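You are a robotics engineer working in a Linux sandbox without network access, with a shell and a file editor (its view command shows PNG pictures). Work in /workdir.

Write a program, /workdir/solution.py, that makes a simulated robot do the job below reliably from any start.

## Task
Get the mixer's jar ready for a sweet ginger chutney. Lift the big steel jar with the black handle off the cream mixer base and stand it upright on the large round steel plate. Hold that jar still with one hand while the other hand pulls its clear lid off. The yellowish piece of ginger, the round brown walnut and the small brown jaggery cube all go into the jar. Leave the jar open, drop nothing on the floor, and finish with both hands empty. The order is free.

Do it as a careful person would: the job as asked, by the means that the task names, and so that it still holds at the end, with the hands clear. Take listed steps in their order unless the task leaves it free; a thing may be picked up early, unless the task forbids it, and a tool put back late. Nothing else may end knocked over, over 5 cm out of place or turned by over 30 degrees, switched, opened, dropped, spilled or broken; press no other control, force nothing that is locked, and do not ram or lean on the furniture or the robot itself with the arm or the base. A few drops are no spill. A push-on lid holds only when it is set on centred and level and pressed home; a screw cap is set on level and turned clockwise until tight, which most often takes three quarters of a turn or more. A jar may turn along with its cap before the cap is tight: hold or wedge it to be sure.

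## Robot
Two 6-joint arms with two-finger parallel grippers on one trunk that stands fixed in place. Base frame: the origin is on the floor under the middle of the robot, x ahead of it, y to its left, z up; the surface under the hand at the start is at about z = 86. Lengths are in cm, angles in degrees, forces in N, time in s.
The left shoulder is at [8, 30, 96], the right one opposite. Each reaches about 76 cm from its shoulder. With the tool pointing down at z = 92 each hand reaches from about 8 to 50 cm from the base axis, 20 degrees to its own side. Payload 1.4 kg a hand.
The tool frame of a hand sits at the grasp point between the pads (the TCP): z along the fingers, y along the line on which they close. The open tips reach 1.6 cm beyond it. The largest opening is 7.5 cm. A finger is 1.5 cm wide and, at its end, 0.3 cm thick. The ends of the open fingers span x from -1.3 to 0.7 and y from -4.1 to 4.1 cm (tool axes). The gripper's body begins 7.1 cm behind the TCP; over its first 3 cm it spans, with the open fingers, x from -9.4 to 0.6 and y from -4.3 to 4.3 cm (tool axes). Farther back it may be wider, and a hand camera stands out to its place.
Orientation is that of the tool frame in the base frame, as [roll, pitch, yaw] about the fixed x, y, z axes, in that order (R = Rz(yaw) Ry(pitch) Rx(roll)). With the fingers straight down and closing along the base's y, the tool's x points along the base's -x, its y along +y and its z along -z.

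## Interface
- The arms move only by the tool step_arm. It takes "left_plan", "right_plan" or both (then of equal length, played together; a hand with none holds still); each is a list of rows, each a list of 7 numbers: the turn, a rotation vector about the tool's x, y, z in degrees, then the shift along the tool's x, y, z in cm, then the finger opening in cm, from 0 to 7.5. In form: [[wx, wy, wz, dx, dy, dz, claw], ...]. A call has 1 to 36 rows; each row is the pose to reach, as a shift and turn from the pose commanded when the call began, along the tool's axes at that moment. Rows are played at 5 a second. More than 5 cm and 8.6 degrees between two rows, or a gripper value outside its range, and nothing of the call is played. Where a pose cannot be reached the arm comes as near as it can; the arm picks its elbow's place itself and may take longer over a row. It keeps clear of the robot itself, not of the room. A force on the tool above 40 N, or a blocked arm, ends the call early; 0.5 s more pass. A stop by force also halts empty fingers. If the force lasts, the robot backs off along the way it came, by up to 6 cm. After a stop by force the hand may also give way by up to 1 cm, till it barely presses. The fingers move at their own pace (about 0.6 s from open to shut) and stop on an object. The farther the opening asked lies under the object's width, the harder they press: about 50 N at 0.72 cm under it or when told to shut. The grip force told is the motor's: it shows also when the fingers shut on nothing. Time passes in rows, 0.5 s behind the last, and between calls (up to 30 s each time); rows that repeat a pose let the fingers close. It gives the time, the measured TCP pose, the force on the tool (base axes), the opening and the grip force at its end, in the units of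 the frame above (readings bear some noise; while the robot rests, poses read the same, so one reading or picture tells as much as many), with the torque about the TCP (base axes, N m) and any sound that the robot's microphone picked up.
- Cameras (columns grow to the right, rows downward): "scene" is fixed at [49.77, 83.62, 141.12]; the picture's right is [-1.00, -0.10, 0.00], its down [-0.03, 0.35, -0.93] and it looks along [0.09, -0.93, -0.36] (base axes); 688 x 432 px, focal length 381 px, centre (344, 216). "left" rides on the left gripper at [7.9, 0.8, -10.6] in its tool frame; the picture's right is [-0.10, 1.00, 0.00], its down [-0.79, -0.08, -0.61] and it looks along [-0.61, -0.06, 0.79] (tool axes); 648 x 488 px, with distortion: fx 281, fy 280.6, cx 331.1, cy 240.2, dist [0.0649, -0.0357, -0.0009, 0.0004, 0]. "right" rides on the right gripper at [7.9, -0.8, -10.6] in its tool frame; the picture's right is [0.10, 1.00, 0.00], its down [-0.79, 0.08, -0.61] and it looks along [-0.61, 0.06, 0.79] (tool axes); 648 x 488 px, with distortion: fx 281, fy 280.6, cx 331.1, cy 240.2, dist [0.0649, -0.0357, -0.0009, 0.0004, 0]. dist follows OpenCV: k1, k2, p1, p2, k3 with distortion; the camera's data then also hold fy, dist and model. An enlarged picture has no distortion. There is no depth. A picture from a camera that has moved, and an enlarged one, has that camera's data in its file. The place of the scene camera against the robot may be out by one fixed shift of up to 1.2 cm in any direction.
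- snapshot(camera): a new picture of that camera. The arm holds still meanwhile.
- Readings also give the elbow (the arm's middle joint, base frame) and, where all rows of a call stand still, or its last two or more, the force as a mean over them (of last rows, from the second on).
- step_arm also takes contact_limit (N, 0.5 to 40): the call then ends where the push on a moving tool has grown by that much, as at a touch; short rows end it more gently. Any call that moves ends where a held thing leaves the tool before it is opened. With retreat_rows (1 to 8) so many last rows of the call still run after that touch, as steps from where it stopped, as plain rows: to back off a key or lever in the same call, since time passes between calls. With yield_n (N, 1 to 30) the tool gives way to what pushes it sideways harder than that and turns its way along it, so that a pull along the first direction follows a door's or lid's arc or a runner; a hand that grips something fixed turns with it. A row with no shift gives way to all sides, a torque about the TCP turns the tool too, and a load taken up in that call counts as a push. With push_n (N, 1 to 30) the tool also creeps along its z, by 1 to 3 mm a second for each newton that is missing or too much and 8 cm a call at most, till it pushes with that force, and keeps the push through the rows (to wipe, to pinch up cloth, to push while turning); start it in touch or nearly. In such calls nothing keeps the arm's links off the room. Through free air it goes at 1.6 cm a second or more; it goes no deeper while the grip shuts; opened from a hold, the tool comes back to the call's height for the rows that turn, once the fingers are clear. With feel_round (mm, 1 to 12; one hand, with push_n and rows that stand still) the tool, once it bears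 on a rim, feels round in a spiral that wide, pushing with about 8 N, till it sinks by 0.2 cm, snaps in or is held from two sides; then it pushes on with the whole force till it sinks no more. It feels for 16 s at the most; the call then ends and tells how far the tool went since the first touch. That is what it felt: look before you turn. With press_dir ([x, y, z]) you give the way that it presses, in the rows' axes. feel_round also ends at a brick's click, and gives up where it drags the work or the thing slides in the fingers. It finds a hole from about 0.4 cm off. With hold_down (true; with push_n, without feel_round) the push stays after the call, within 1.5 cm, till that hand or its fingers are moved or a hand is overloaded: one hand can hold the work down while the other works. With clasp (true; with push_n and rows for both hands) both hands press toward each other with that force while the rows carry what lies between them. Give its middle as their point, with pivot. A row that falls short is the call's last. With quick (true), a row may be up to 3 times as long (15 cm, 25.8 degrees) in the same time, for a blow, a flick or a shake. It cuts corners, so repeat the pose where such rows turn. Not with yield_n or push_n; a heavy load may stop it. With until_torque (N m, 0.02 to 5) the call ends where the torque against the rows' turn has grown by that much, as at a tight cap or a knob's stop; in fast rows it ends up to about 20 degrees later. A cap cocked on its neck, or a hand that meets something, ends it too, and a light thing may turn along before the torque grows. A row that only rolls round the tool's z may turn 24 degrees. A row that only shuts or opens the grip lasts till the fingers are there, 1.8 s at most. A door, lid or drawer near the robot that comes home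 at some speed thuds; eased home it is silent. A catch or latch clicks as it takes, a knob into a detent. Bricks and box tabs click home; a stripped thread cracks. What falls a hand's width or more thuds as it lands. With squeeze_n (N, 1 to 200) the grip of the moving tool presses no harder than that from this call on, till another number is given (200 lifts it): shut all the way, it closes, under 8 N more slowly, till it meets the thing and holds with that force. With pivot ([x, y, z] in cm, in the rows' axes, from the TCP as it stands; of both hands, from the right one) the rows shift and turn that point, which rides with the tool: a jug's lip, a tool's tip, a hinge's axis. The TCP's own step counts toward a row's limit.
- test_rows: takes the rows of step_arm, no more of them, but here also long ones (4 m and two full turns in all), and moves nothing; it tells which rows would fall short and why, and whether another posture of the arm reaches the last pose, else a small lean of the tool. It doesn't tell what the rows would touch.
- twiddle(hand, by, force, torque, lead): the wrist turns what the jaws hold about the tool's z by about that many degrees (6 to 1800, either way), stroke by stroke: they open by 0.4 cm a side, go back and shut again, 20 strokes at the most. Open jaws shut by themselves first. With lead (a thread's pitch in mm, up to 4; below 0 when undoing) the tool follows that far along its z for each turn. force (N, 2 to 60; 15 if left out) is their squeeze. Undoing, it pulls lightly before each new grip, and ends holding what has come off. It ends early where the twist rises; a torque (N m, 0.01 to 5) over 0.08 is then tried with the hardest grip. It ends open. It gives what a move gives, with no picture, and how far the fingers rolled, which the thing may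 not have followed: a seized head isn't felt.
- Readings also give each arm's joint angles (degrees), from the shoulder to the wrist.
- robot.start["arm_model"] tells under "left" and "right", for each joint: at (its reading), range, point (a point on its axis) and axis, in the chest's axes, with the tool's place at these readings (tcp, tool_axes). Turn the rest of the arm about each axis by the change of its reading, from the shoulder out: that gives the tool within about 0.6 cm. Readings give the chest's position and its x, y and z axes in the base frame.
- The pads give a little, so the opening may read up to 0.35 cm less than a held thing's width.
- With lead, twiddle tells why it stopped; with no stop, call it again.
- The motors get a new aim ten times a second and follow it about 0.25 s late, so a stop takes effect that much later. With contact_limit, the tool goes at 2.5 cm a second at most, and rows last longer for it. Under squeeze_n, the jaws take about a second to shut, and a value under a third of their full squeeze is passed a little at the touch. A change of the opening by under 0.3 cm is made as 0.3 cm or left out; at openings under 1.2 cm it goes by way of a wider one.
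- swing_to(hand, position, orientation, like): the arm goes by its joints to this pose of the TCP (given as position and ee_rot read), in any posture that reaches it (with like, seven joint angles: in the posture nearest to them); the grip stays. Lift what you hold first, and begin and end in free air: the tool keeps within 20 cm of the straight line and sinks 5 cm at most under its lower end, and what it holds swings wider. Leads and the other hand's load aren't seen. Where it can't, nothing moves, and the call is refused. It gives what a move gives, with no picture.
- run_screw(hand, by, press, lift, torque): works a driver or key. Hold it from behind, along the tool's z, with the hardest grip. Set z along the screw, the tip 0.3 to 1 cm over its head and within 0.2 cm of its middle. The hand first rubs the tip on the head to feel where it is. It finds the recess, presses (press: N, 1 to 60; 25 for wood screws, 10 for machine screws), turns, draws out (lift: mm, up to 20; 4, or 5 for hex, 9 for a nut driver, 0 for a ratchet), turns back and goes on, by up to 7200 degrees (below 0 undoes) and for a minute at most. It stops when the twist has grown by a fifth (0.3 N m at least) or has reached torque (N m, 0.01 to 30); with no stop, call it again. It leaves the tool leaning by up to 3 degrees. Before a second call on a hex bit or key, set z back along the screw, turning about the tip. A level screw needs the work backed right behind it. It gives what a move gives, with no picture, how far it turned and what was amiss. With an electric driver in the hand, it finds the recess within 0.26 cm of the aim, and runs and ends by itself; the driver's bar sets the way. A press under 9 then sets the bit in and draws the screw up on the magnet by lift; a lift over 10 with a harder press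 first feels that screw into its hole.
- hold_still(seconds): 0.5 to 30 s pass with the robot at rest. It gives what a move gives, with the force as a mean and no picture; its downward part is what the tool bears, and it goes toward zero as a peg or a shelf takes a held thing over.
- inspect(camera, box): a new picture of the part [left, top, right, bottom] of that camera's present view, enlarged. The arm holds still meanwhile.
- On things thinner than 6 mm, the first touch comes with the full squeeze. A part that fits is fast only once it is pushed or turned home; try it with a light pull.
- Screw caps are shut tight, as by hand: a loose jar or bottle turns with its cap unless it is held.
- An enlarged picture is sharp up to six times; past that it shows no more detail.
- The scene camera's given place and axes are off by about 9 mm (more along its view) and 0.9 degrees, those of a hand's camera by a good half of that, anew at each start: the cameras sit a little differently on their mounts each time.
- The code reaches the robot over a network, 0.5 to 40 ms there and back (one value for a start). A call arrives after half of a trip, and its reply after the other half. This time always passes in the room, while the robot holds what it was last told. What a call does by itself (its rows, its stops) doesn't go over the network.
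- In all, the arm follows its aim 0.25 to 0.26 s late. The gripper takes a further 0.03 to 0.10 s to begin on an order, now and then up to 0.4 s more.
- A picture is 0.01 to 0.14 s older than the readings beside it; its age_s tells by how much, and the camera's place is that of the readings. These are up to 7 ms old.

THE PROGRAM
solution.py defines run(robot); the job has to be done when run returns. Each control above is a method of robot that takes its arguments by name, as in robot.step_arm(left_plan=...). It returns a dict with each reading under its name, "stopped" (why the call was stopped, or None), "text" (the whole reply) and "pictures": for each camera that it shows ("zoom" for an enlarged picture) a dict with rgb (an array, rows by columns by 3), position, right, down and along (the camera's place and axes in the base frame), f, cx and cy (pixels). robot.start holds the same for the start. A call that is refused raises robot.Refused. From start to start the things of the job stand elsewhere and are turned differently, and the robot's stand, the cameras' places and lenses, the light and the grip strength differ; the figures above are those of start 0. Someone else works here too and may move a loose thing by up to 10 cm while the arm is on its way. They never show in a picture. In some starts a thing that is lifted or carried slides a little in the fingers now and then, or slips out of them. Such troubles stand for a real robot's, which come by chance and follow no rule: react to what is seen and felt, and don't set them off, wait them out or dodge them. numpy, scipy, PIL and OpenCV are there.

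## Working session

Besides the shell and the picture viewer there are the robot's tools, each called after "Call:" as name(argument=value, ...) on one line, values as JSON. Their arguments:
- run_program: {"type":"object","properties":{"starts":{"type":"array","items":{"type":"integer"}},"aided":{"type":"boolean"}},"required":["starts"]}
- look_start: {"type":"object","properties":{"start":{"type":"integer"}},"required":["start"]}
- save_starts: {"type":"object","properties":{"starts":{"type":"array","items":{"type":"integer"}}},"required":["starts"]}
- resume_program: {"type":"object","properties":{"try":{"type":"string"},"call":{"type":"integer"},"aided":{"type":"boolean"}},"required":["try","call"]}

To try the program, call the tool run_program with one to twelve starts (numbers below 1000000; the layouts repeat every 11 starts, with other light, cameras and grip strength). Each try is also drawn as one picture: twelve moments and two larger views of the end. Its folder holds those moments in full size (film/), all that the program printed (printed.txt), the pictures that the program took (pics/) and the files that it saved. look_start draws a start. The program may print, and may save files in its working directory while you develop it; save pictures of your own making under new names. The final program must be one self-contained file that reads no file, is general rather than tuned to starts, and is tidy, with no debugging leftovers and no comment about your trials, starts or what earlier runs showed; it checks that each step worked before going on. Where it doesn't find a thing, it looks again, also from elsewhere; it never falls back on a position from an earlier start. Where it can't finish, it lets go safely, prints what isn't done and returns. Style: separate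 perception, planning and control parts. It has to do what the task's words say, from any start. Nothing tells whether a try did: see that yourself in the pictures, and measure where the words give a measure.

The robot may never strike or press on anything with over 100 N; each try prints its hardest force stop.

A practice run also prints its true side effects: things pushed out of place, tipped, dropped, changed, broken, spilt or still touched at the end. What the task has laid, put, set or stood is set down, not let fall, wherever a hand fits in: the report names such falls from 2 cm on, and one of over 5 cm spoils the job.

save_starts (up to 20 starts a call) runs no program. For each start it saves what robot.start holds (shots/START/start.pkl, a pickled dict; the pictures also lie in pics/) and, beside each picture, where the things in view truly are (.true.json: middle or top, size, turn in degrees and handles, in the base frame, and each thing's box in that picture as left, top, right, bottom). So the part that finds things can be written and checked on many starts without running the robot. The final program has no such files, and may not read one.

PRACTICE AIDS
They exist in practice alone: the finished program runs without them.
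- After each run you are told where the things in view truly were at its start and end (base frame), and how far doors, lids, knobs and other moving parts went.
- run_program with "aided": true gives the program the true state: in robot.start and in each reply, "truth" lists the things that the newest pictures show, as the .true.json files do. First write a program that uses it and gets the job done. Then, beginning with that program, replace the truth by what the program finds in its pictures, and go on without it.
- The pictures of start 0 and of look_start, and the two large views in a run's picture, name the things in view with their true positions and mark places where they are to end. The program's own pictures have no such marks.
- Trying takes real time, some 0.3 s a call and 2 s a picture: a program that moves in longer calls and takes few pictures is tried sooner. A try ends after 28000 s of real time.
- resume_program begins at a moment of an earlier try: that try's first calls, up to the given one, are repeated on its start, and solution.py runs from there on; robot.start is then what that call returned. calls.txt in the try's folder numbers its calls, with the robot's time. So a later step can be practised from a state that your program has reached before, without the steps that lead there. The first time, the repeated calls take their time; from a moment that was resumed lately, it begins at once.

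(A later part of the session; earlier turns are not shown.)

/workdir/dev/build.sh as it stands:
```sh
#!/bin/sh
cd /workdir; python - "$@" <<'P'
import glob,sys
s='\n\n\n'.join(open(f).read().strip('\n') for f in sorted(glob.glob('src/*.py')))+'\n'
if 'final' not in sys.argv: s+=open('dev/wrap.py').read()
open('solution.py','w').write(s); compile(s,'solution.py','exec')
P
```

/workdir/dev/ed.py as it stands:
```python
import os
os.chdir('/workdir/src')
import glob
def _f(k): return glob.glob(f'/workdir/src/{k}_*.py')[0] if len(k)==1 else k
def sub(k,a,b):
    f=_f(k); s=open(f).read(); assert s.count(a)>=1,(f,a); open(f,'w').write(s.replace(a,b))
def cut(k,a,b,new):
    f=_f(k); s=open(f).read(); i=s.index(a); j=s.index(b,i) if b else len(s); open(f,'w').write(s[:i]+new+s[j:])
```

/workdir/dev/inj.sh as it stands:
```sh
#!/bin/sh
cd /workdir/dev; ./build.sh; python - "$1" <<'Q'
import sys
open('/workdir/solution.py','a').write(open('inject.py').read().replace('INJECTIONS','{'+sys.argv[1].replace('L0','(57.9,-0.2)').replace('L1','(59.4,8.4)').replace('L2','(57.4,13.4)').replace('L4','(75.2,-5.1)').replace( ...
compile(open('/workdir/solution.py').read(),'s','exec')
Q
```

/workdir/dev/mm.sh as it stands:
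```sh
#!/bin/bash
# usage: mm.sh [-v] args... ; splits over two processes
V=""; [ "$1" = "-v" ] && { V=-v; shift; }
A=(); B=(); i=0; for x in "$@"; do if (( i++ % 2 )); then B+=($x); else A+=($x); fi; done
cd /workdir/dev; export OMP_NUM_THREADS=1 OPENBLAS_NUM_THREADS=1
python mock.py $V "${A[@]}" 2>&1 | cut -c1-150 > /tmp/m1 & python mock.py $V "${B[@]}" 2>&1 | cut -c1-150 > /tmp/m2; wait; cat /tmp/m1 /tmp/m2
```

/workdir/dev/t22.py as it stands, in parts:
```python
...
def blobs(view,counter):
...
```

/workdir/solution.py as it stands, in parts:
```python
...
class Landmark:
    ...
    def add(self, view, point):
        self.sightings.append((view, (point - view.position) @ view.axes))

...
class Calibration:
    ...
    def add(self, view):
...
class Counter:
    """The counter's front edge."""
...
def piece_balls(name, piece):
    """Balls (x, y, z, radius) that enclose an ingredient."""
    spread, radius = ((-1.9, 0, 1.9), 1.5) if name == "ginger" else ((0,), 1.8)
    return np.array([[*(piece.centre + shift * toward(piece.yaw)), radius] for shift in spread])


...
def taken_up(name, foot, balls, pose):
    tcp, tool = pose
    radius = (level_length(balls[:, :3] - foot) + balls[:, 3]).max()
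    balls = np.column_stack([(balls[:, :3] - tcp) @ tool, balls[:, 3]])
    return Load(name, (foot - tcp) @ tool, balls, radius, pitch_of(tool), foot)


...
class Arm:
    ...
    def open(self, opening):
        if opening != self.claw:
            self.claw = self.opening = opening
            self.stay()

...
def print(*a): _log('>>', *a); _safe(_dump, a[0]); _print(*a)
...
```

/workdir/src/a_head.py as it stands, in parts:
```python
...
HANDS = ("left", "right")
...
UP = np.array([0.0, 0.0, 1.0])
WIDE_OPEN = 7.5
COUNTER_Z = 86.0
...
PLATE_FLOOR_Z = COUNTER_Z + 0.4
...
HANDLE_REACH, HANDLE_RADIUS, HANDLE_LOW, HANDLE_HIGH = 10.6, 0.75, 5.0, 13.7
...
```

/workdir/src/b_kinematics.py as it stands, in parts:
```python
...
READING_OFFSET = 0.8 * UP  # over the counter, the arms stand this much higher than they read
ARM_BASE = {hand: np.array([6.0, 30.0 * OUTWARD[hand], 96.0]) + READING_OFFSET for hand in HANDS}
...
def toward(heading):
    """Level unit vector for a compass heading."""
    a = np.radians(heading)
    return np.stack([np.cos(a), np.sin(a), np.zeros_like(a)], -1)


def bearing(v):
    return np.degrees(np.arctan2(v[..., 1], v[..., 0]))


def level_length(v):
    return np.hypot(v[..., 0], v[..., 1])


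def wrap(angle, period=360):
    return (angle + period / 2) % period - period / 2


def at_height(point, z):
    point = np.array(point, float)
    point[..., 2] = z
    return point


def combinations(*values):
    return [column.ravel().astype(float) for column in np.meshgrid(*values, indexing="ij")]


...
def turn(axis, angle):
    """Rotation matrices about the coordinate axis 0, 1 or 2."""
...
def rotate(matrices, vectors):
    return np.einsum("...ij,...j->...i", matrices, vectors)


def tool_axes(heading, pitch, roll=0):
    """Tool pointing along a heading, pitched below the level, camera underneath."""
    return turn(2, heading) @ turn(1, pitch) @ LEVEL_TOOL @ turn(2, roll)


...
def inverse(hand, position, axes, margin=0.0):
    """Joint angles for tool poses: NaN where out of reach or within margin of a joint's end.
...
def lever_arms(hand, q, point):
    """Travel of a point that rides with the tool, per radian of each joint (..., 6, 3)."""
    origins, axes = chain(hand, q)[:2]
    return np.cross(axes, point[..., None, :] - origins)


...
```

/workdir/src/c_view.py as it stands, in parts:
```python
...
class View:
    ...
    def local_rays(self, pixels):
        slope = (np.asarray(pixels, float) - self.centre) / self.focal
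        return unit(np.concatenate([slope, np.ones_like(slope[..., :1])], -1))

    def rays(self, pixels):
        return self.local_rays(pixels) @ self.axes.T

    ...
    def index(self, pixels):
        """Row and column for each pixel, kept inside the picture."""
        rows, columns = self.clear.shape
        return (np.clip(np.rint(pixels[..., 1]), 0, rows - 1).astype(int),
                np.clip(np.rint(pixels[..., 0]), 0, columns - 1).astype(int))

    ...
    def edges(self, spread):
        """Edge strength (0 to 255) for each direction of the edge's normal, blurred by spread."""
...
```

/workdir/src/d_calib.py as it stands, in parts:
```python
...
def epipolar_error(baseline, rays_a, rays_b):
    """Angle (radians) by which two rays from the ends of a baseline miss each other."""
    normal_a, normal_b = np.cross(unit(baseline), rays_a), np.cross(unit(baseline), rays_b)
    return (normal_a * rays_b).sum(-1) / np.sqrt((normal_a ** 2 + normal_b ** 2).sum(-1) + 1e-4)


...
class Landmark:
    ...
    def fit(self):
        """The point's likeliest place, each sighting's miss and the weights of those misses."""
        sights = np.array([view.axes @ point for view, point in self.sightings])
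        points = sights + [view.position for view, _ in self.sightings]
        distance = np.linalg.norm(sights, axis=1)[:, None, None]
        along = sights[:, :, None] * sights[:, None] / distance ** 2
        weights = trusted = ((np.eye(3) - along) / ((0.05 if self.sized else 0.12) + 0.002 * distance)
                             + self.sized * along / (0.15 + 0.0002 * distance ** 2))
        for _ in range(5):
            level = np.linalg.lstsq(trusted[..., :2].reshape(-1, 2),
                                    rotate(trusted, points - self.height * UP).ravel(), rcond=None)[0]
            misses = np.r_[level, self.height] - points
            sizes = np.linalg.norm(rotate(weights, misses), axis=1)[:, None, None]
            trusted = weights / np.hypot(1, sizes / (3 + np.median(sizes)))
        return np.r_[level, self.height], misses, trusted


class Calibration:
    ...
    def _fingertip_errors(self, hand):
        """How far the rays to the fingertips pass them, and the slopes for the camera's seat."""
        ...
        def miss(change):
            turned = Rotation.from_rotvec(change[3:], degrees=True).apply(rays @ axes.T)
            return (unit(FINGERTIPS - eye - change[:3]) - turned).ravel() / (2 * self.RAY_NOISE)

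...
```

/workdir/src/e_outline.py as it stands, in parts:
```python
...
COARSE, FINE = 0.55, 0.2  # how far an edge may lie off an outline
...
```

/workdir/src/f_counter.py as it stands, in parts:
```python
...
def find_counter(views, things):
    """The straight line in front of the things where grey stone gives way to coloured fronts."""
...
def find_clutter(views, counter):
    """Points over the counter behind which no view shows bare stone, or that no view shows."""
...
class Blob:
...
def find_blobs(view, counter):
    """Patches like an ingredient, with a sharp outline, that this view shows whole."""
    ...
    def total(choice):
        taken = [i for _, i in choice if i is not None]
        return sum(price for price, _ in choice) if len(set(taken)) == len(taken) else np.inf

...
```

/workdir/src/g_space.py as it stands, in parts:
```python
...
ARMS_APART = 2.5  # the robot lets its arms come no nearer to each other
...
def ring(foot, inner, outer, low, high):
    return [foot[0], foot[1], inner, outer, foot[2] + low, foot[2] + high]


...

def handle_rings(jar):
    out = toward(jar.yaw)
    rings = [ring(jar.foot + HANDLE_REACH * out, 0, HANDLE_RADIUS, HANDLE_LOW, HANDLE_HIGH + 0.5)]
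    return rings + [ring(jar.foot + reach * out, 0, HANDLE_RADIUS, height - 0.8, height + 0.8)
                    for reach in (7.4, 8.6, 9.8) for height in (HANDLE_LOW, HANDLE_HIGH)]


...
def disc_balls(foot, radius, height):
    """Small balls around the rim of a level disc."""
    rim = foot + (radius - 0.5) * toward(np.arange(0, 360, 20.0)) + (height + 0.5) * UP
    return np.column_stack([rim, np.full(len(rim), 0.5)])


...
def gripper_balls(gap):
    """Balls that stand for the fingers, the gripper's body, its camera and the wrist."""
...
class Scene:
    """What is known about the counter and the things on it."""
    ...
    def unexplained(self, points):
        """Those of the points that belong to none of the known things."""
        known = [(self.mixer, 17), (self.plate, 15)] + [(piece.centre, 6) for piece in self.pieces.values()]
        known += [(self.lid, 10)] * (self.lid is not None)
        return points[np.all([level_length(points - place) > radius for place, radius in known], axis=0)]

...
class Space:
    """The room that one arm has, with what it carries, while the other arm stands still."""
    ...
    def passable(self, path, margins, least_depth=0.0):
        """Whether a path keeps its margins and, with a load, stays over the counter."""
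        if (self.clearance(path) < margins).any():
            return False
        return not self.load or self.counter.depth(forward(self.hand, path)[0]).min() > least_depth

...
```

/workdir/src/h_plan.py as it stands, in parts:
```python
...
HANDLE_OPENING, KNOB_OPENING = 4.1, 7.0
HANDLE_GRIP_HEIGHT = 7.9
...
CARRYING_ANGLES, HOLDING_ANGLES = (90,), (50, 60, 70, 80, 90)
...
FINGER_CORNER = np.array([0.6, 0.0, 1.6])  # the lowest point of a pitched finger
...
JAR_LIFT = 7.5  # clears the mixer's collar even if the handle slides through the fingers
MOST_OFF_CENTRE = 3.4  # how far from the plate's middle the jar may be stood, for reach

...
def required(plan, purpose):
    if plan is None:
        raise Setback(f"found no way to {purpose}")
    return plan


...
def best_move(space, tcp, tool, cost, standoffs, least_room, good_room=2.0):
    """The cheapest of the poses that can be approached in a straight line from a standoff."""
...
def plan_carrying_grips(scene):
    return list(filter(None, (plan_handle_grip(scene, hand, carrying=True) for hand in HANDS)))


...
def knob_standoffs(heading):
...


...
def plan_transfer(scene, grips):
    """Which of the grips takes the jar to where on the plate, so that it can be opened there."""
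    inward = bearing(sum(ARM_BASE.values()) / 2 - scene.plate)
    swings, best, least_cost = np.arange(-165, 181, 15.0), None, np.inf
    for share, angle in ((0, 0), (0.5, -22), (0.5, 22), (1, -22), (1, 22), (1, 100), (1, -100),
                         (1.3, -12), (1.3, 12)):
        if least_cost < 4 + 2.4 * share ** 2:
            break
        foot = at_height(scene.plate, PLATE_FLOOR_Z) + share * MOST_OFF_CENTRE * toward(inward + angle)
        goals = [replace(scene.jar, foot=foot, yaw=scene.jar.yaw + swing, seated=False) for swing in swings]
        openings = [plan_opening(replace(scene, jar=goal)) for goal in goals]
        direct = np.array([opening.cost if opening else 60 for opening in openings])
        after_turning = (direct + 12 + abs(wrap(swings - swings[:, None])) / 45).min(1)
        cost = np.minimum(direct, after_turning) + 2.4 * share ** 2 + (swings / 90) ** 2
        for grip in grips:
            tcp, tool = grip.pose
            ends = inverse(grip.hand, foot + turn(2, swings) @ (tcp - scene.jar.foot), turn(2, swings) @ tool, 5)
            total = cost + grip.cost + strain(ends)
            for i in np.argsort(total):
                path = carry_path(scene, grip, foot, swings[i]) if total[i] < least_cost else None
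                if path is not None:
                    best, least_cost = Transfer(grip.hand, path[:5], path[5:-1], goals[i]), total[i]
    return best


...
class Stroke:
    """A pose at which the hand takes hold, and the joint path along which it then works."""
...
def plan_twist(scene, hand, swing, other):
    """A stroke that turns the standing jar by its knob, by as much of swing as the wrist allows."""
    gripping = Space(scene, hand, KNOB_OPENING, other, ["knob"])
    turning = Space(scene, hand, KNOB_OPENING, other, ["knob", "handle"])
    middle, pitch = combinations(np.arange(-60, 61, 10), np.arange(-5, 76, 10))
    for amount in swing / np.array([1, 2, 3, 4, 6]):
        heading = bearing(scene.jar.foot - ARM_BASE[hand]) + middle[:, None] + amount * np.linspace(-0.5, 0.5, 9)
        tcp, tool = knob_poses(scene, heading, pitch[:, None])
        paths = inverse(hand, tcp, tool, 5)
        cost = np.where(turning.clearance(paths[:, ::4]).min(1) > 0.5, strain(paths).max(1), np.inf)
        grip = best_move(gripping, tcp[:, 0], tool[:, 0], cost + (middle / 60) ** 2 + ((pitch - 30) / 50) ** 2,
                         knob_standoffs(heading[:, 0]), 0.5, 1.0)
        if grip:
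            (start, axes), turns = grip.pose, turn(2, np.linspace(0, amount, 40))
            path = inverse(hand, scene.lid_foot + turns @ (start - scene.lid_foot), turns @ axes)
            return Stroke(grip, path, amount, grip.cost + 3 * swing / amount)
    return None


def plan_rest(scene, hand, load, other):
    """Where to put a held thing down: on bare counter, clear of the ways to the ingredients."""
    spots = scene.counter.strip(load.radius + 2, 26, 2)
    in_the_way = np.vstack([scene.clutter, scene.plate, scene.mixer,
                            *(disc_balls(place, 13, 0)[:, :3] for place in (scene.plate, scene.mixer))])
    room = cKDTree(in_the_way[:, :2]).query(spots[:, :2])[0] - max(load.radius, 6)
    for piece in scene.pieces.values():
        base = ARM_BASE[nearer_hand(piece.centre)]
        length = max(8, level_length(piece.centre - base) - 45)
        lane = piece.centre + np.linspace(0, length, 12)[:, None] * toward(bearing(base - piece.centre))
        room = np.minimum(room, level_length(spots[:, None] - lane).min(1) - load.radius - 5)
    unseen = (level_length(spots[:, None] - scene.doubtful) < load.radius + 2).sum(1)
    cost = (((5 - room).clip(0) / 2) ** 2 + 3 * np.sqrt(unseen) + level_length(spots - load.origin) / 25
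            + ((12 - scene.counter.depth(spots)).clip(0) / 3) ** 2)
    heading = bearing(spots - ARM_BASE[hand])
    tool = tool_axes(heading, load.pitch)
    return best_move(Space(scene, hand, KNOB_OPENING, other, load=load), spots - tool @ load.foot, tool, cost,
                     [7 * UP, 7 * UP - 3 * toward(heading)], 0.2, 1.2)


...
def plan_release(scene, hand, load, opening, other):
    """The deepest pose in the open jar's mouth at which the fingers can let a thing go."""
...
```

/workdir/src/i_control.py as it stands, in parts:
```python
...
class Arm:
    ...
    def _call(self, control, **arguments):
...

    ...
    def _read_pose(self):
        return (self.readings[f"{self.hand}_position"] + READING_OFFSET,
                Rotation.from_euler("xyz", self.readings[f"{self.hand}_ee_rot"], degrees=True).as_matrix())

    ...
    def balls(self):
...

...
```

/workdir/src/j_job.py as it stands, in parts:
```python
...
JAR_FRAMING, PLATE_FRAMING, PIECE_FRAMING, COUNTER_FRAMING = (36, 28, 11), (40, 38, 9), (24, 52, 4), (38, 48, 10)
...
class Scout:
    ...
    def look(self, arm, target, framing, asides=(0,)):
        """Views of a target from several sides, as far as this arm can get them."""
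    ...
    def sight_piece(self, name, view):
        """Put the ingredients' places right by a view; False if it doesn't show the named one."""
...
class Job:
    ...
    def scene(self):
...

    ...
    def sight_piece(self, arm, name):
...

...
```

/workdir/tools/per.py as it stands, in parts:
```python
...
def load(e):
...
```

```bash
cd /workdir/dev; ./build.sh final; python - <<'P'
import ast,collections,re
s=open('../solution.py').read(); t=ast.parse(s)
c=collections.Counter(re.findall(r'[A-Za-z_]\w*',s))
names=set()
for n in ast.walk(t):
    if isinstance(n,(ast.FunctionDef,ast.ClassDef)): names.add(n.name)
    elif isinstance(n,ast.Name) and isinstance(n.ctx,ast.Store): names.add(n.id)
    elif isinstance(n,ast.Attribute) and isinstance(n.ctx,ast.Store): names.add(n.attr)
    elif isinstance(n,ast.alias): names.add(n.asname or n.name)
print('once:',[n for n in names if c[n]<2])
for f in ast.walk(t):
    if isinstance(f,ast.FunctionDef):
        st={n.id for n in ast.walk(f) if isinstance(n,ast.Name) and isinstance(n.ctx,ast.Store)}|{a.arg for a in f.args.args}
        ld={n.id for n in ast.walk(f) if isinstance(n,ast.Name) and isinstance(n.ctx,ast.Load)}
        u=st-ld-{'_','self'}
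        if u: print(f.name,u)
L=s.split('\n'); print(len(L),[sum(len(l)>k for l in L) for k in (100,105,110,120)])
P
awk 'length>100{print FILENAME":"FNR":"$0}' ../src/*.py | sed 's#../src/##; s/_[a-z]*.py//'
```

```text
once: []
2370 [76, 34, 17, 3]
c:76:        """Distinctive spots: rays (camera frame), descriptors, and how unlike all others each is."""
c:84:        return rays, looks.astype(np.float16), 1 - (looks @ looks.T * (rays @ rays.T < 0.9999)).max(1)
c:91:        xx, yy, xy = (cv2.transform(product, np.full((1, 3), 1 / 3)) for product in (gx * gx, gy * gy, gx * gy))
d:26:    baseline, rays_a, rays_b = view_b.position - view_a.position, a @ view_a.axes.T, b @ view_b.axes.T
d:51:        (u, v), (root_u, root_v) = np.rint(view.centre + view.focal * local[:, :2] / local[:, 2:]).astype(int)
d:55:        if scenery < finger + 20 or not len(rows) or rows[0] == 0 or (rows < rows[0] + 3).sum() > 25:
d:57:        rays.append(view.local_rays([u - 30 + columns[rows < rows[0] + 2].mean(), v - 25 + rows[0]]))
d:77:        weights = trusted = ((np.eye(3) - along) / ((0.05 if self.sized else 0.12) + 0.002 * distance)
d:81:                                    rotate(trusted, points - self.height * UP).ravel(), rcond=None)[0]
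d:125:        distance = np.array([np.linalg.norm(view.position - other.position) for other in self.views])
d:145:            joints = np.radians(np.hstack([lever_arms(view.hand, view.joints, view.position), axes]).T)
d:158:        base, rays_a, rays_b = positions[b] - positions[a], rotate(axes[a], rays_a), rotate(axes[b], rays_b)
d:164:            slopes[:, 0, 3 + k] = epipolar_error(base, rays_a + np.cross(nudge, rays_a), rays_b) - error
d:165:            slopes[:, 1, 3 + k] = epipolar_error(base, rays_a, rays_b + np.cross(nudge, rays_b)) - error
d:166:        cells = np.arange(len(a)).repeat(12), (6 * np.column_stack([a, b])[..., None] + np.arange(6)).ravel()
d:171:        """How far the sightings miss a landmark that is free to shift level, and the slopes of that."""
d:190:        return miss(seat), np.transpose([miss(seat + 1e-4 * k) - miss(seat) for k in np.eye(6)]) / 1e-4
d:203:            terms += [(*self._fingertip_errors(hand), np.eye(6, len(trust), 18 * HANDS.index(hand) + 12),
e:107:    """How well (0 to 1) a thing at each place fits the views; what is out of sight counts little."""
e:143:    match = np.concatenate([outline_match(views, model, tile, tile + cells, COARSE) for tile in tiles])
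e:153:    """Where one view alone shows a thing that is about at place; None if it doesn't show it well."""
e:175:        outer, inner = (view.index(view.project(foot + points + share * side)) for share in (1.6, 0.5))
e:177:        evidence += strength[0] - 0.4 * seen[0] + contrast.clip(-0.6, 0.4) @ (view.clear[outer] & view.clear[inner])
e:184:    evidence = np.zeros(len(yaws)) if jar.yaw is None else 4 * np.exp(-(wrap(yaws - jar.yaw) / 25) ** 2)
f:89:        marked = (view.edges(1.2).max(-1) > 110) | (abs(light - 0.1) > 0.4) | (np.hypot(redness, yellowness) > 0.2)
f:156:    blobs = sorted((blob for view in views for blob in find_blobs(view, counter)), key=lambda blob: -blob.trust)
g:139:        known = [(self.mixer, 17), (self.plate, 15)] + [(piece.centre, 6) for piece in self.pieces.values()]
g:141:        return points[np.all([level_length(points - place) > radius for place, radius in known], axis=0)]
g:152:            "handle": handle_rings(self.jar) if self.jar.yaw is not None else [ring(foot, 0, 12, 4, 15)]}
g:170:        self.clutter = cKDTree(scene.clutter) if len(scene.clutter) and "clutter" not in skip else None
g:173:        self.may_touch = np.r_[np.ones(len(carried)), gripper_balls(gap)[:, 3] == 0, np.zeros(len(ARM_RADII))]
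g:191:            across, along = np.maximum(inner - radius, radius - outer), np.maximum(low - z, z - high)
g:192:            room = np.minimum(room, np.hypot(across.clip(0), along.clip(0)) + np.maximum(across, along).clip(None, 0))
g:198:                room = np.minimum(room, balls.query(centres, distance_upper_bound=18)[0] - radius - ARMS_APART)
g:236:                    if not self.passable(leg, np.minimum(margin, (end_room + 0.06 * away).min(1)), least_depth):
h:63:            total = np.where(room < least_room, np.inf, cost[batch] + 0.3 * rank + 2 * (good_room - room).clip(0) ** 2)
h:73:    swing, rise, reach = combinations(np.arange(-45, 46, 15), elevation + np.array([-24, -16, -8, 0, 10, 20]),
h:82:            blocked |= ((level_length(sight - [x, y, 0]) < outer + 1) & (sight[..., 2] < high + 1)).any(1)
h:83:    cost = (((swing - aside) / 20) ** 2 + ((rise - elevation) / 12) ** 2 + (np.log(reach / distance) / 0.2) ** 2
h:91:    side, angle, pitch = combinations((1, -1), CARRYING_ANGLES if carrying else HOLDING_ANGLES, (14, 18, 24))
h:93:    tcp = jar.foot + (HANDLE_REACH + 0.2) * toward(jar.yaw) + HANDLE_GRIP_HEIGHT * UP + 0.6 * tool[..., 2]
h:97:    return best_move(Space(scene, hand, HANDLE_OPENING, other), tcp, tool, cost, [-8 * tool[..., 2]], 0.1, 1.0)
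h:119:    return best_move(Space(scene, hand, KNOB_OPENING, other, ["knob"]), tcp + deeper * toward(heading), tool,
h:120:                     (swing / 50) ** 2 + ((pitch - 26) / 14) ** 2, knob_standoffs(heading), 0.6, 1.0)
h:179:        foot = at_height(scene.plate, PLATE_FLOOR_Z) + share * MOST_OFF_CENTRE * toward(inward + angle)
h:180:        goals = [replace(scene.jar, foot=foot, yaw=scene.jar.yaw + swing, seated=False) for swing in swings]
h:187:            ends = inverse(grip.hand, foot + turn(2, swings) @ (tcp - scene.jar.foot), turn(2, swings) @ tool, 5)
h:220:        heading = bearing(scene.jar.foot - ARM_BASE[hand]) + middle[:, None] + amount * np.linspace(-0.5, 0.5, 9)
h:224:        grip = best_move(gripping, tcp[:, 0], tool[:, 0], cost + (middle / 60) ** 2 + ((pitch - 30) / 50) ** 2,
h:237:                            *(disc_balls(place, 13, 0)[:, :3] for place in (scene.plate, scene.mixer))])
h:242:        lane = piece.centre + np.linspace(0, length, 12)[:, None] * toward(bearing(base - piece.centre))
h:245:    cost = (((5 - room).clip(0) / 2) ** 2 + 3 * np.sqrt(unseen) + level_length(spots - load.origin) / 25
h:249:    return best_move(Space(scene, hand, KNOB_OPENING, other, load=load), spots - tool @ load.foot, tool, cost,
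h:256:    swing, pitch, short = combinations(np.arange(-110, 111, 10), (38, 42, 46, 52, 60, 70, 80), (0, 0.4))
h:268:    tcp = at_height(piece.centre, floor + 0.1) + past[:, None] * toward(heading) - tool @ FINGER_CORNER
h:270:                     [8 * UP - 2 * toward(heading), 7 * UP - 4 * toward(heading), 6 * UP - 6 * toward(heading)], 0.1, 1.5)
h:286:        grip = best_move(space, at_height(piece.centre, COUNTER_Z + 2.2) + 1.2 * toward(radial + swing),
h:287:                         tool_axes(radial + swing, pitch, roll), (swing / 15) ** 2 + ((pitch - 32) / 8) ** 2,
h:293:                options.append(Stroke(grip, path, length, grip.cost + (angle / 30) ** 2 - length / 3 + max(0, 6 - room)))
h:300:    swing, pitch, ahead, height = combinations((-30, 0, 30), np.arange(5, 71, 5), np.arange(-3, 3.1), np.arange(9, 18.1))
h:302:    tcp, tool = foot + ahead[:, None] * toward(heading) + height[:, None] * UP, tool_axes(heading, pitch)
i:6:FRICTION = np.array([0.25, 0.4, 0.3, 0.37, 0.35, 0.3])  # degrees by which a joint trails its command
i:51:            self._call(self.robot.swing_to, hand=self.hand, position=(tcp - READING_OFFSET).tolist(),
i:52:                       orientation=Rotation.from_matrix(tool).as_euler("xyz", degrees=True).tolist(),
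i:66:                Rotation.from_euler("xyz", self.readings[f"{self.hand}_ee_rot"], degrees=True).as_matrix())
j:13:JAR_FRAMING, PLATE_FRAMING, PIECE_FRAMING, COUNTER_FRAMING = (36, 28, 11), (40, 38, 9), (24, 52, 4), (38, 48, 10)
j:121:        """Find the counter and the things on it, and calibrate the arms on the jar and the plate."""
j:131:        self.scene = Scene(find_counter(views, [jar.foot, plate]), at_height(jar.foot, COUNTER_Z), plate, jar)
j:141:        scene.clutter, scene.doubtful = map(scene.unexplained, find_clutter(all_views, scene.counter))
j:238:        """Look at an ingredient from close by; search the counter first if its place isn't known."""
j:245:                if any(self.sight_piece(name, view) for view in self.look(arm, centre, PIECE_FRAMING)):
j:310:        """Grip anew a little back, or else a little ahead, if the fingers have only the knob's edge."""
j:348:        arm = self.arms[required(plan_transfer(scene, plan_carrying_grips(scene)), "carry the jar").hand]
j:448:        move = required(plan_rest(self.scene, arm.hand, load, arm.partner.balls), f"put the {load.name} down")
j:498:        arm.load = taken_up(name, at_height(piece.centre, COUNTER_Z), piece_balls(name, piece), arm.pose)
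j:506:            release = required(plan_release(self.scene, arm.hand, arm.load, arm.opening, arm.partner.balls),
```

```bash
cd /workdir/dev; cp -r ../src ../src_bak39; python - <<'P'
from ed import *
def S(k,*pairs):
    for a,b in zip(pairs[::2],pairs[1::2]): sub(k,a,b)
S('c',
'"""Distinctive spots: rays (camera frame), descriptors, and how unlike all others each is."""','"""Distinctive spots: rays (camera frame), descriptors, and how unique each one is."""',
'''        return rays, looks.astype(np.float16), 1 - (looks @ looks.T * (rays @ rays.T < 0.9999)).max(1)''',
'''        uniqueness = 1 - (looks @ looks.T * (rays @ rays.T < 0.9999)).max(1)
        return rays, looks.astype(np.float16), uniqueness''',
'1 / 3)) for product in','1 / 3))\n                      for product in')
S('d',
'''    baseline, rays_a, rays_b = view_b.position - view_a.position, a @ view_a.axes.T, b @ view_b.axes.T''',
'''    baseline = view_b.position - view_a.position
    rays_a, rays_b = a @ view_a.axes.T, b @ view_b.axes.T''',
'''        (u, v), (root_u, root_v) = np.rint(view.centre + view.focal * local[:, :2] / local[:, 2:]).astype(int)''',
'''        pixels = view.centre + view.focal * local[:, :2] / local[:, 2:]
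        (u, v), (root_u, root_v) = np.rint(pixels).astype(int)''',
'''        if scenery < finger + 20 or not len(rows) or rows[0] == 0 or (rows < rows[0] + 3).sum() > 25:''',
'''        pointed = len(rows) and rows[0] > 0 and (rows < rows[0] + 3).sum() <= 25
        if scenery < finger + 20 or not pointed:''',
'''        rays.append(view.local_rays([u - 30 + columns[rows < rows[0] + 2].mean(), v - 25 + rows[0]]))''',
'''        column = columns[rows < rows[0] + 2].mean()
        rays.append(view.local_rays([u - 30 + column, v - 25 + rows[0]]))''',
'''        weights = trusted = ((np.eye(3) - along) / ((0.05 if self.sized else 0.12) + 0.002 * distance)
                             + self.sized * along / (0.15 + 0.0002 * distance ** 2))''',
'''        spread_across = (0.05 if self.sized else 0.12) + 0.002 * distance
        spread_along = 0.15 + 0.0002 * distance ** 2
        weights = trusted = (np.eye(3) - along) / spread_across + self.sized * along / spread_along''',
'''            level = np.linalg.lstsq(trusted[..., :2].reshape(-1, 2),
                                    rotate(trusted, points - self.height * UP).ravel(), rcond=None)[0]''',
'''            targets = rotate(trusted, points - self.height * UP).ravel()
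            level = np.linalg.lstsq(trusted[..., :2].reshape(-1, 2), targets, rcond=None)[0]''',
'view.position - other.position) for other','view.position - other.position)\n                             for other',
'''            joints = np.radians(np.hstack([lever_arms(view.hand, view.joints, view.position), axes]).T)''',
'''            levers = lever_arms(view.hand, view.joints, view.position)
            joints = np.radians(np.hstack([levers, axes]).T)''',
'''        base, rays_a, rays_b = positions[b] - positions[a], rotate(axes[a], rays_a), rotate(axes[b], rays_b)''',
'''        base = positions[b] - positions[a]
        rays_a, rays_b = rotate(axes[a], rays_a), rotate(axes[b], rays_b)''',
'''            slopes[:, 0, 3 + k] = epipolar_error(base, rays_a + np.cross(nudge, rays_a), rays_b) - error
            slopes[:, 1, 3 + k] = epipolar_error(base, rays_a, rays_b + np.cross(nudge, rays_b)) - error
        cells = np.arange(len(a)).repeat(12), (6 * np.column_stack([a, b])[..., None] + np.arange(6)).ravel()''',
'''            turned_a, turned_b = (rays + np.cross(nudge, rays) for rays in (rays_a, rays_b))
            slopes[:, 0, 3 + k] = epipolar_error(base, turned_a, rays_b) - error
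            slopes[:, 1, 3 + k] = epipolar_error(base, rays_a, turned_b) - error
        columns = 6 * np.column_stack([a, b])[..., None] + np.arange(6)
        cells = np.arange(len(a)).repeat(12), columns.ravel()''',
'"""How far the sightings miss a landmark that is free to shift level, and the slopes of that."""','"""How far the sightings miss a landmark that is free to shift level, and the slopes."""',
'''        return miss(seat), np.transpose([miss(seat + 1e-4 * k) - miss(seat) for k in np.eye(6)]) / 1e-4''',
'''        changes = [miss(seat + 1e-4 * k) - miss(seat) for k in np.eye(6)]
        return miss(seat), np.transpose(changes) / 1e-4''',
'''            terms += [(*self._fingertip_errors(hand), np.eye(6, len(trust), 18 * HANDS.index(hand) + 12),
                       2 * tolerance) for hand in self.fingertips]''',
'''            for hand in self.fingertips:
                seat = np.eye(6, len(trust), 18 * HANDS.index(hand) + 12)
                terms.append((*self._fingertip_errors(hand), seat, 2 * tolerance))''')
S('e',
'"""How well (0 to 1) a thing at each place fits the views; what is out of sight counts little."""','"""How well (0 to 1) a thing at each place fits the views; unseen parts count little."""',
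'tile + cells, COARSE) for tile in tiles])','tile + cells, COARSE)\n                            for tile in tiles])',
'''"""Where one view alone shows a thing that is about at place; None if it doesn't show it well."""''','"""Where one view alone shows a thing that is about at place; None if it shows it badly."""',
'share * side)) for share in','share * side))\n                        for share in',
'''        evidence += strength[0] - 0.4 * seen[0] + contrast.clip(-0.6, 0.4) @ (view.clear[outer] & view.clear[inner])''',
'''        darkness = contrast.clip(-0.6, 0.4) @ (view.clear[outer] & view.clear[inner])
        evidence += strength[0] - 0.4 * seen[0] + darkness''',
'''    evidence = np.zeros(len(yaws)) if jar.yaw is None else 4 * np.exp(-(wrap(yaws - jar.yaw) / 25) ** 2)''',
'''    evidence = np.zeros(len(yaws))
    if jar.yaw is not None:
        evidence += 4 * np.exp(-(wrap(yaws - jar.yaw) / 25) ** 2)''')
S('f',
'''        marked = (view.edges(1.2).max(-1) > 110) | (abs(light - 0.1) > 0.4) | (np.hypot(redness, yellowness) > 0.2)''',
'''        marked = ((view.edges(1.2).max(-1) > 110) | (abs(light - 0.1) > 0.4)
                  | (np.hypot(redness, yellowness) > 0.2))''',
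'''    blobs = sorted((blob for view in views for blob in find_blobs(view, counter)), key=lambda blob: -blob.trust)''',
'''    blobs = [blob for view in views for blob in find_blobs(view, counter)]
    blobs.sort(key=lambda blob: -blob.trust)''')
S('g',
'''(self.plate, 15)] + [(piece.centre, 6) for piece''','''(self.plate, 15)]
        known += [(piece.centre, 6) for piece''',
'''        return points[np.all([level_length(points - place) > radius for place, radius in known], axis=0)]''',
'''        outside = [level_length(points - place) > radius for place, radius in known]
        return points[np.all(outside, axis=0)]''',
'''handle_rings(self.jar) if self.jar.yaw is not None else [ring(foot, 0, 12, 4, 15)]}''','handle_rings(self.jar)}',
'''def handle_rings(jar):
''','''def handle_rings(jar):
    if jar.yaw is None:
        return [ring(jar.foot, 0, 12, 4, 15)]
''',
' and "clutter" not in skip else None',' else None',
'''gripper_balls(gap)[:, 3] == 0, np.zeros''','''gripper_balls(gap)[:, 3] == 0,
                               np.zeros''',
'''            across, along = np.maximum(inner - radius, radius - outer), np.maximum(low - z, z - high)
            room = np.minimum(room, np.hypot(across.clip(0), along.clip(0)) + np.maximum(across, along).clip(None, 0))''',
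'''            across = np.maximum(inner - radius, radius - outer)
            along = np.maximum(low - z, z - high)
            inside = np.maximum(across, along).clip(None, 0)
            room = np.minimum(room, np.hypot(across.clip(0), along.clip(0)) + inside)''',
'''                room = np.minimum(room, balls.query(centres, distance_upper_bound=18)[0] - radius - ARMS_APART)''',
'''                apart = balls.query(centres, distance_upper_bound=18)[0] - radius
                room = np.minimum(room, apart - ARMS_APART)''',
'''                    if not self.passable(leg, np.minimum(margin, (end_room + 0.06 * away).min(1)), least_depth):''',
'''                    margins = np.minimum(margin, (end_room + 0.06 * away).min(1))
                    if not self.passable(leg, margins, least_depth):''')
S('h',
'''            total = np.where(room < least_room, np.inf, cost[batch] + 0.3 * rank + 2 * (good_room - room).clip(0) ** 2)''',
'''            total = cost[batch] + 0.3 * rank + 2 * (good_room - room).clip(0) ** 2
            total[room < least_room] = np.inf''',
'''np.arange(-45, 46, 15), elevation + np''','''np.arange(-45, 46, 15),
                                      elevation + np''',
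'''            blocked |= ((level_length(sight - [x, y, 0]) < outer + 1) & (sight[..., 2] < high + 1)).any(1)''',
'''            within = level_length(sight - [x, y, 0]) < outer + 1
            blocked |= (within & (sight[..., 2] < high + 1)).any(1)''',
''' / 12) ** 2 + (np.log(reach / distance) / 0.2) ** 2
            + 30 * blocked)''',''' / 12) ** 2
            + (np.log(reach / distance) / 0.2) ** 2 + 30 * blocked)''',
'''    side, angle, pitch = combinations((1, -1), CARRYING_ANGLES if carrying else HOLDING_ANGLES, (14, 18, 24))''',
'''    angles = CARRYING_ANGLES if carrying else HOLDING_ANGLES
    side, angle, pitch = combinations((1, -1), angles, (14, 18, 24))''',
'''    tcp = jar.foot + (HANDLE_REACH + 0.2) * toward(jar.yaw) + HANDLE_GRIP_HEIGHT * UP + 0.6 * tool[..., 2]''',
'''    bar = jar.foot + (HANDLE_REACH + 0.2) * toward(jar.yaw) + HANDLE_GRIP_HEIGHT * UP
    tcp = bar + 0.6 * tool[..., 2]''',
'''    return best_move(Space(scene, hand, HANDLE_OPENING, other), tcp,''','''    space = Space(scene, hand, HANDLE_OPENING, other)
    return best_move(space, tcp,''',
'''    return best_move(Space(scene, hand, KNOB_OPENING, other, ["knob"]), tcp + deeper * toward(heading), tool,
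                     (swing / 50) ** 2 + ((pitch - 26) / 14) ** 2, knob_standoffs(heading), 0.6, 1.0)''',
'''    tcp += deeper * toward(heading)
    cost = (swing / 50) ** 2 + ((pitch - 26) / 14) ** 2
    space = Space(scene, hand, KNOB_OPENING, other, ["knob"])
    return best_move(space, tcp, tool, cost, knob_standoffs(heading), 0.6, 1.0)''',
'''        foot = at_height(scene.plate, PLATE_FLOOR_Z) + share * MOST_OFF_CENTRE * toward(inward + angle)''',
'''        shift = share * MOST_OFF_CENTRE * toward(inward + angle)
        foot = at_height(scene.plate, PLATE_FLOOR_Z) + shift''',
'seated=False) for swing in swings]','seated=False)\n                 for swing in swings]',
'''            tcp, tool = grip.pose
            ends = inverse(grip.hand, foot + turn(2, swings) @ (tcp - scene.jar.foot), turn(2, swings) @ tool, 5)''',
'''            (tcp, tool), turns = grip.pose, turn(2, swings)
            ends = inverse(grip.hand, foot + turns @ (tcp - scene.jar.foot), turns @ tool, 5)''',
'''    for amount in swing / np.array([1, 2, 3, 4, 6]):
        heading = bearing(scene.jar.foot - ARM_BASE[hand]) + middle''','''    radial = bearing(scene.jar.foot - ARM_BASE[hand])
    for amount in swing / np.array([1, 2, 3, 4, 6]):
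        heading = radial + middle''',
'''        grip = best_move(gripping, tcp[:, 0], tool[:, 0], cost + (middle / 60) ** 2 + ((pitch - 30) / 50) ** 2,
                         knob_standoffs(heading[:, 0]), 0.5, 1.0)''',
'''        cost = cost + (middle / 60) ** 2 + ((pitch - 30) / 50) ** 2
        standoffs = knob_standoffs(heading[:, 0])
        grip = best_move(gripping, tcp[:, 0], tool[:, 0], cost, standoffs, 0.5, 1.0)''',
'''    in_the_way = np.vstack([scene.clutter, scene.plate, scene.mixer,
                            *(disc_balls(place, 13, 0)[:, :3] for place in (scene.plate, scene.mixer))])''',
'''    rims = [disc_balls(place, 13, 0)[:, :3] for place in (scene.plate, scene.mixer)]
    in_the_way = np.vstack([scene.clutter, scene.plate, scene.mixer, *rims])''',
'''        lane = piece.centre + np.linspace(0, length, 12)[:, None] * toward(bearing(base - piece.centre))''',
'''        back = toward(bearing(base - piece.centre))
        lane = piece.centre + np.linspace(0, length, 12)[:, None] * back''',
'3 * np.sqrt(unseen) + level_length','3 * np.sqrt(unseen)\n            + level_length',
'''    return best_move(Space(scene, hand, KNOB_OPENING, other, load=load), spots - tool @ load.foot, tool, cost,
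                     [7 * UP, 7 * UP - 3 * toward(heading)], 0.2, 1.2)''',
'''    space = Space(scene, hand, KNOB_OPENING, other, load=load)
    standoffs = [7 * UP, 7 * UP - 3 * toward(heading)]
    return best_move(space, spots - tool @ load.foot, tool, cost, standoffs, 0.2, 1.2)''',
'(38, 42, 46, 52, 60, 70, 80), (0, 0.4))','(38, 42, 46, 52, 60, 70, 80),\n                                       (0, 0.4))',
'''    tcp = at_height(piece.centre, floor + 0.1) + past[:, None] * toward(heading) - tool @ FINGER_CORNER
    return best_move(Space(scene, hand, WIDE_OPEN, other, [name]), tcp, tool, cost,
                     [8 * UP - 2 * toward(heading), 7 * UP - 4 * toward(heading), 6 * UP - 6 * toward(heading)], 0.1, 1.5)''',
'''    corner = at_height(piece.centre, floor + 0.1) + past[:, None] * toward(heading)
    space = Space(scene, hand, WIDE_OPEN, other, [name])
    standoffs = [rise * UP - back * toward(heading) for rise, back in ((8, 2), (7, 4), (6, 6))]
    return best_move(space, corner - tool @ FINGER_CORNER, tool, cost, standoffs, 0.1, 1.5)''',
'''        grip = best_move(space, at_height(piece.centre, COUNTER_Z + 2.2) + 1.2 * toward(radial + swing),
                         tool_axes(radial + swing, pitch, roll), (swing / 15) ** 2 + ((pitch - 32) / 8) ** 2,
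                         [5 * UP - back * toward(radial) for back in (1, 2.5)], 0.5)''',
'''        tcp = at_height(piece.centre, COUNTER_Z + 2.2) + 1.2 * toward(radial + swing)
        cost = (swing / 15) ** 2 + ((pitch - 32) / 8) ** 2
        standoffs = [5 * UP - back * toward(radial) for back in (1, 2.5)]
        grip = best_move(space, tcp, tool_axes(radial + swing, pitch, roll), cost, standoffs, 0.5)''',
'''                options.append(Stroke(grip, path, length, grip.cost + (angle / 30) ** 2 - length / 3 + max(0, 6 - room)))''',
'''                total = grip.cost + (angle / 30) ** 2 - length / 3 + max(0, 6 - room)
                options.append(Stroke(grip, path, length, total))''',
'np.arange(5, 71, 5), np.arange(-3, 3.1)','np.arange(5, 71, 5),\n                                               np.arange(-3, 3.1)',
'''    tcp, tool = foot + ahead[:, None] * toward(heading) + height[:, None] * UP, tool_axes(heading, pitch)''',
'''    tcp = foot + ahead[:, None] * toward(heading) + height[:, None] * UP
    tool = tool_axes(heading, pitch)''',
"MOST_OFF_CENTRE = 3.4  # how far from the plate's middle the jar may be stood, for reach","OFF_CENTRE = 3.4  # about how far from the plate's middle the jar may be stood, for reach",
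'MOST_OFF_CENTRE','OFF_CENTRE')
S('i',
'FRICTION = np.array([0.25, 0.4, 0.3, 0.37, 0.35, 0.3])  # degrees by which a joint trails its command','FRICTION = np.array([0.25, 0.4, 0.3, 0.37, 0.35, 0.3])  # how far each joint trails its command',
'''            self._call(self.robot.swing_to, hand=self.hand, position=(tcp - READING_OFFSET).tolist(),
                       orientation=Rotation.from_matrix(tool).as_euler("xyz", degrees=True).tolist(),
                       like=posture)''',
'''            angles = Rotation.from_matrix(tool).as_euler("xyz", degrees=True)
            self._call(self.robot.swing_to, hand=self.hand, like=posture,
                       position=(tcp - READING_OFFSET).tolist(), orientation=angles.tolist())''',
'''        return (self.readings[f"{self.hand}_position"] + READING_OFFSET,
                Rotation.from_euler("xyz", self.readings[f"{self.hand}_ee_rot"], degrees=True).as_matrix())''',
'''        position, angles = (self.readings[f"{self.hand}_{key}"] for key in ("position", "ee_rot"))
        tool = Rotation.from_euler("xyz", angles, degrees=True).as_matrix()
        return position + READING_OFFSET, tool''')
S('j',
'JAR_FRAMING, PLATE_FRAMING, PIECE_FRAMING, COUNTER_FRAMING = (36, 28, 11), (40, 38, 9), (24, 52, 4), (38, 48, 10)',
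'JAR_FRAMING, PLATE_FRAMING = (36, 28, 11), (40, 38, 9)\nPIECE_FRAMING, COUNTER_FRAMING = (24, 52, 4), (38, 48, 10)',
'"""Find the counter and the things on it, and calibrate the arms on the jar and the plate."""','"""Find the counter and the things on it, and calibrate the arms on jar and plate."""',
'''        self.scene = Scene(find_counter(views, [jar.foot, plate]), at_height''','''        counter = find_counter(views, [jar.foot, plate])
        self.scene = Scene(counter, at_height''',
'''        scene.clutter, scene.doubtful = map(scene.unexplained, find_clutter(all_views, scene.counter))''',
'''        clutter, doubtful = find_clutter(all_views, scene.counter)
        scene.clutter, scene.doubtful = scene.unexplained(clutter), scene.unexplained(doubtful)''',
'''"""Look at an ingredient from close by; search the counter first if its place isn't known."""''','''"""Look at an ingredient from close by; search the counter if it isn't where expected."""''',
'''                if any(self.sight_piece(name, view) for view in self.look(arm, centre, PIECE_FRAMING)):''',
'''                views = self.look(arm, centre, PIECE_FRAMING)
                if any(self.sight_piece(name, view) for view in views):''',
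'''"""Grip anew a little back, or else a little ahead, if the fingers have only the knob's edge."""''','''"""Grip anew a little back, or else ahead, if the fingers have only the knob's edge."""''',
'''        arm = self.arms[required(plan_transfer(scene, plan_carrying_grips(scene)), "carry the jar").hand]''',
'''        transfer = required(plan_transfer(scene, plan_carrying_grips(scene)), "carry the jar")
        arm = self.arms[transfer.hand]''',
'arm.partner.balls), f"put the {load.name} down")','arm.partner.balls),\n                        f"put the {load.name} down")',
'''            release = required(plan_release(self.scene, arm.hand, arm.load, arm.opening, arm.partner.balls),
                               "reach into the jar")''',
'''            plan = plan_release(self.scene, arm.hand, arm.load, arm.opening, arm.partner.balls)
            release = required(plan, "reach into the jar")''')
P
awk 'length>100{print FILENAME":"FNR":"$0}' ../src/*.py; grep -n '"clutter"' ../src/*.py
./inj.sh "L0:[('jaggery cube',_over(7,10.5))], L8:[('jar',_risen(6))], L1:[('carry','plate',(4,8)),('pick','',(0,0)),('approach','piece',(-3,-7)),('lower','jar plate',(3,7))], L2:[('handle','jar mixer',(-3,-7)),('handle','jar plate',(2,8)),('pick','piece',(3,-9)),('lower','jar',(3,-2))]"; python state.py 039_start11 341 2>&1 | tail -5; rm -f ../runs/039_start11/job*.pkl
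```

```text
../src/j_job.py:504:        arm.load = taken_up(name, at_height(piece.centre, COUNTER_Z), piece_balls(name, piece), arm.pose)
Setback in trying to put the jaggery cube into the jar: injected: the held thing left the tool.
Setback in trying to put the ginger into the jar: the left hand doesn't hold the ginger.
saved 341
```

```bash
cd /workdir && sed -n 495,512p src/j_job.py && cat dev/build.sh && awk 'length>100{print FILENAME": "FNR}' src/*.py
```

```text
        arm = self.arms[required(pick(self.arms.values()), f"grip the {name}").hand]
        scout.rest(arm.partner)
        self.approach(arm, lambda: required(pick([arm]), f"grip the {name}"),
                      lambda arm: self.sight_piece(arm, name), WIDE_OPEN)
        scout.marks.pop(name, None)
        arm.stay(lift=-LIGHT_TOUCH)
        arm.grip(name, PIECE_WIDTHS, LIGHT_SQUEEZE)
        arm.stay(lift=0.0)
        piece = scene.pieces.pop(name)
        arm.load = taken_up(name, at_height(piece.centre, COUNTER_Z), piece_balls(name, piece), arm.pose)
        arm.slide(arm.pose[1] @ arm.way_out)
        return arm

    def lower_into_jar(self, arm):
        for _ in range(3):
            arm.check_grip(arm.load.name, PIECE_WIDTHS)
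            arm.opening = arm.gap + 1.2
            plan = plan_release(self.scene, arm.hand, arm.load, arm.opening, arm.partner.balls)
#!/bin/sh
cd /workdir; python - "$@" <<'P'
import glob,sys
s='\n\n\n'.join(open(f).read().strip('\n') for f in sorted(glob.glob('src/*.py')))+'\n'
if 'final' not in sys.argv: s+=open('dev/wrap.py').read()
open('solution.py','w').write(s); compile(s,'solution.py','exec')
P
src/j_job.py: 504
```

```bash
cd /workdir && python - <<'P'
p='src/j_job.py'
s=open(p).read()
a="        arm.load = taken_up(name, at_height(piece.centre, COUNTER_Z), piece_balls(name, piece), arm.pose)\n"
b="        foot = at_height(piece.centre, COUNTER_Z)\n        arm.load = taken_up(name, foot, piece_balls(name, piece), arm.pose)\n"
assert a in s
open(p,'w').write(s.replace(a,b))
P
sed -n 478,508p src/j_job.py; dev/build.sh; cd dev; timeout 500 ./mm.sh 17 21 2>&1 | tail -20; cd ..; dev/build.sh final; wc solution.py; df -h /workdir | tail -1
```

```text
        self.scout.marks.pop(name, None)
        arm.follow(stroke.path, GENTLE)
        self.scene.pieces[name].centre += 0.7 * at_height(arm.pose[0] - stroke.grip.pose[0], 0)
        arm.let_go()

    def pick_up(self, name):
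        scout, scene = self.scout, self.scene

        def pick(arms):
            return cheapest(plan_pick(scene, arm.hand, name, arm.partner.balls) for arm in arms)

        scout.find_piece(name, self.to_add)
        for _ in range(4):
            if pick(self.arms.values()):
                break
            self.rake(name)
            scout.find_piece(name, self.to_add)
        arm = self.arms[required(pick(self.arms.values()), f"grip the {name}").hand]
        scout.rest(arm.partner)
        self.approach(arm, lambda: required(pick([arm]), f"grip the {name}"),
                      lambda arm: self.sight_piece(arm, name), WIDE_OPEN)
        scout.marks.pop(name, None)
        arm.stay(lift=-LIGHT_TOUCH)
        arm.grip(name, PIECE_WIDTHS, LIGHT_SQUEEZE)
        arm.stay(lift=0.0)
        piece = scene.pieces.pop(name)
        foot = at_height(piece.centre, COUNTER_Z)
        arm.load = taken_up(name, foot, piece_balls(name, piece), arm.pose)
        arm.slide(arm.pose[1] @ arm.way_out)
        return arm

== 17 sim 1417 cpu 23 left [] off 3.4
== 21 sim 1297 cpu 16 left [] off 0.0
  2428  12860 112102 solution.py
/dev/vda        252G  5.6G   76G   7% /
```

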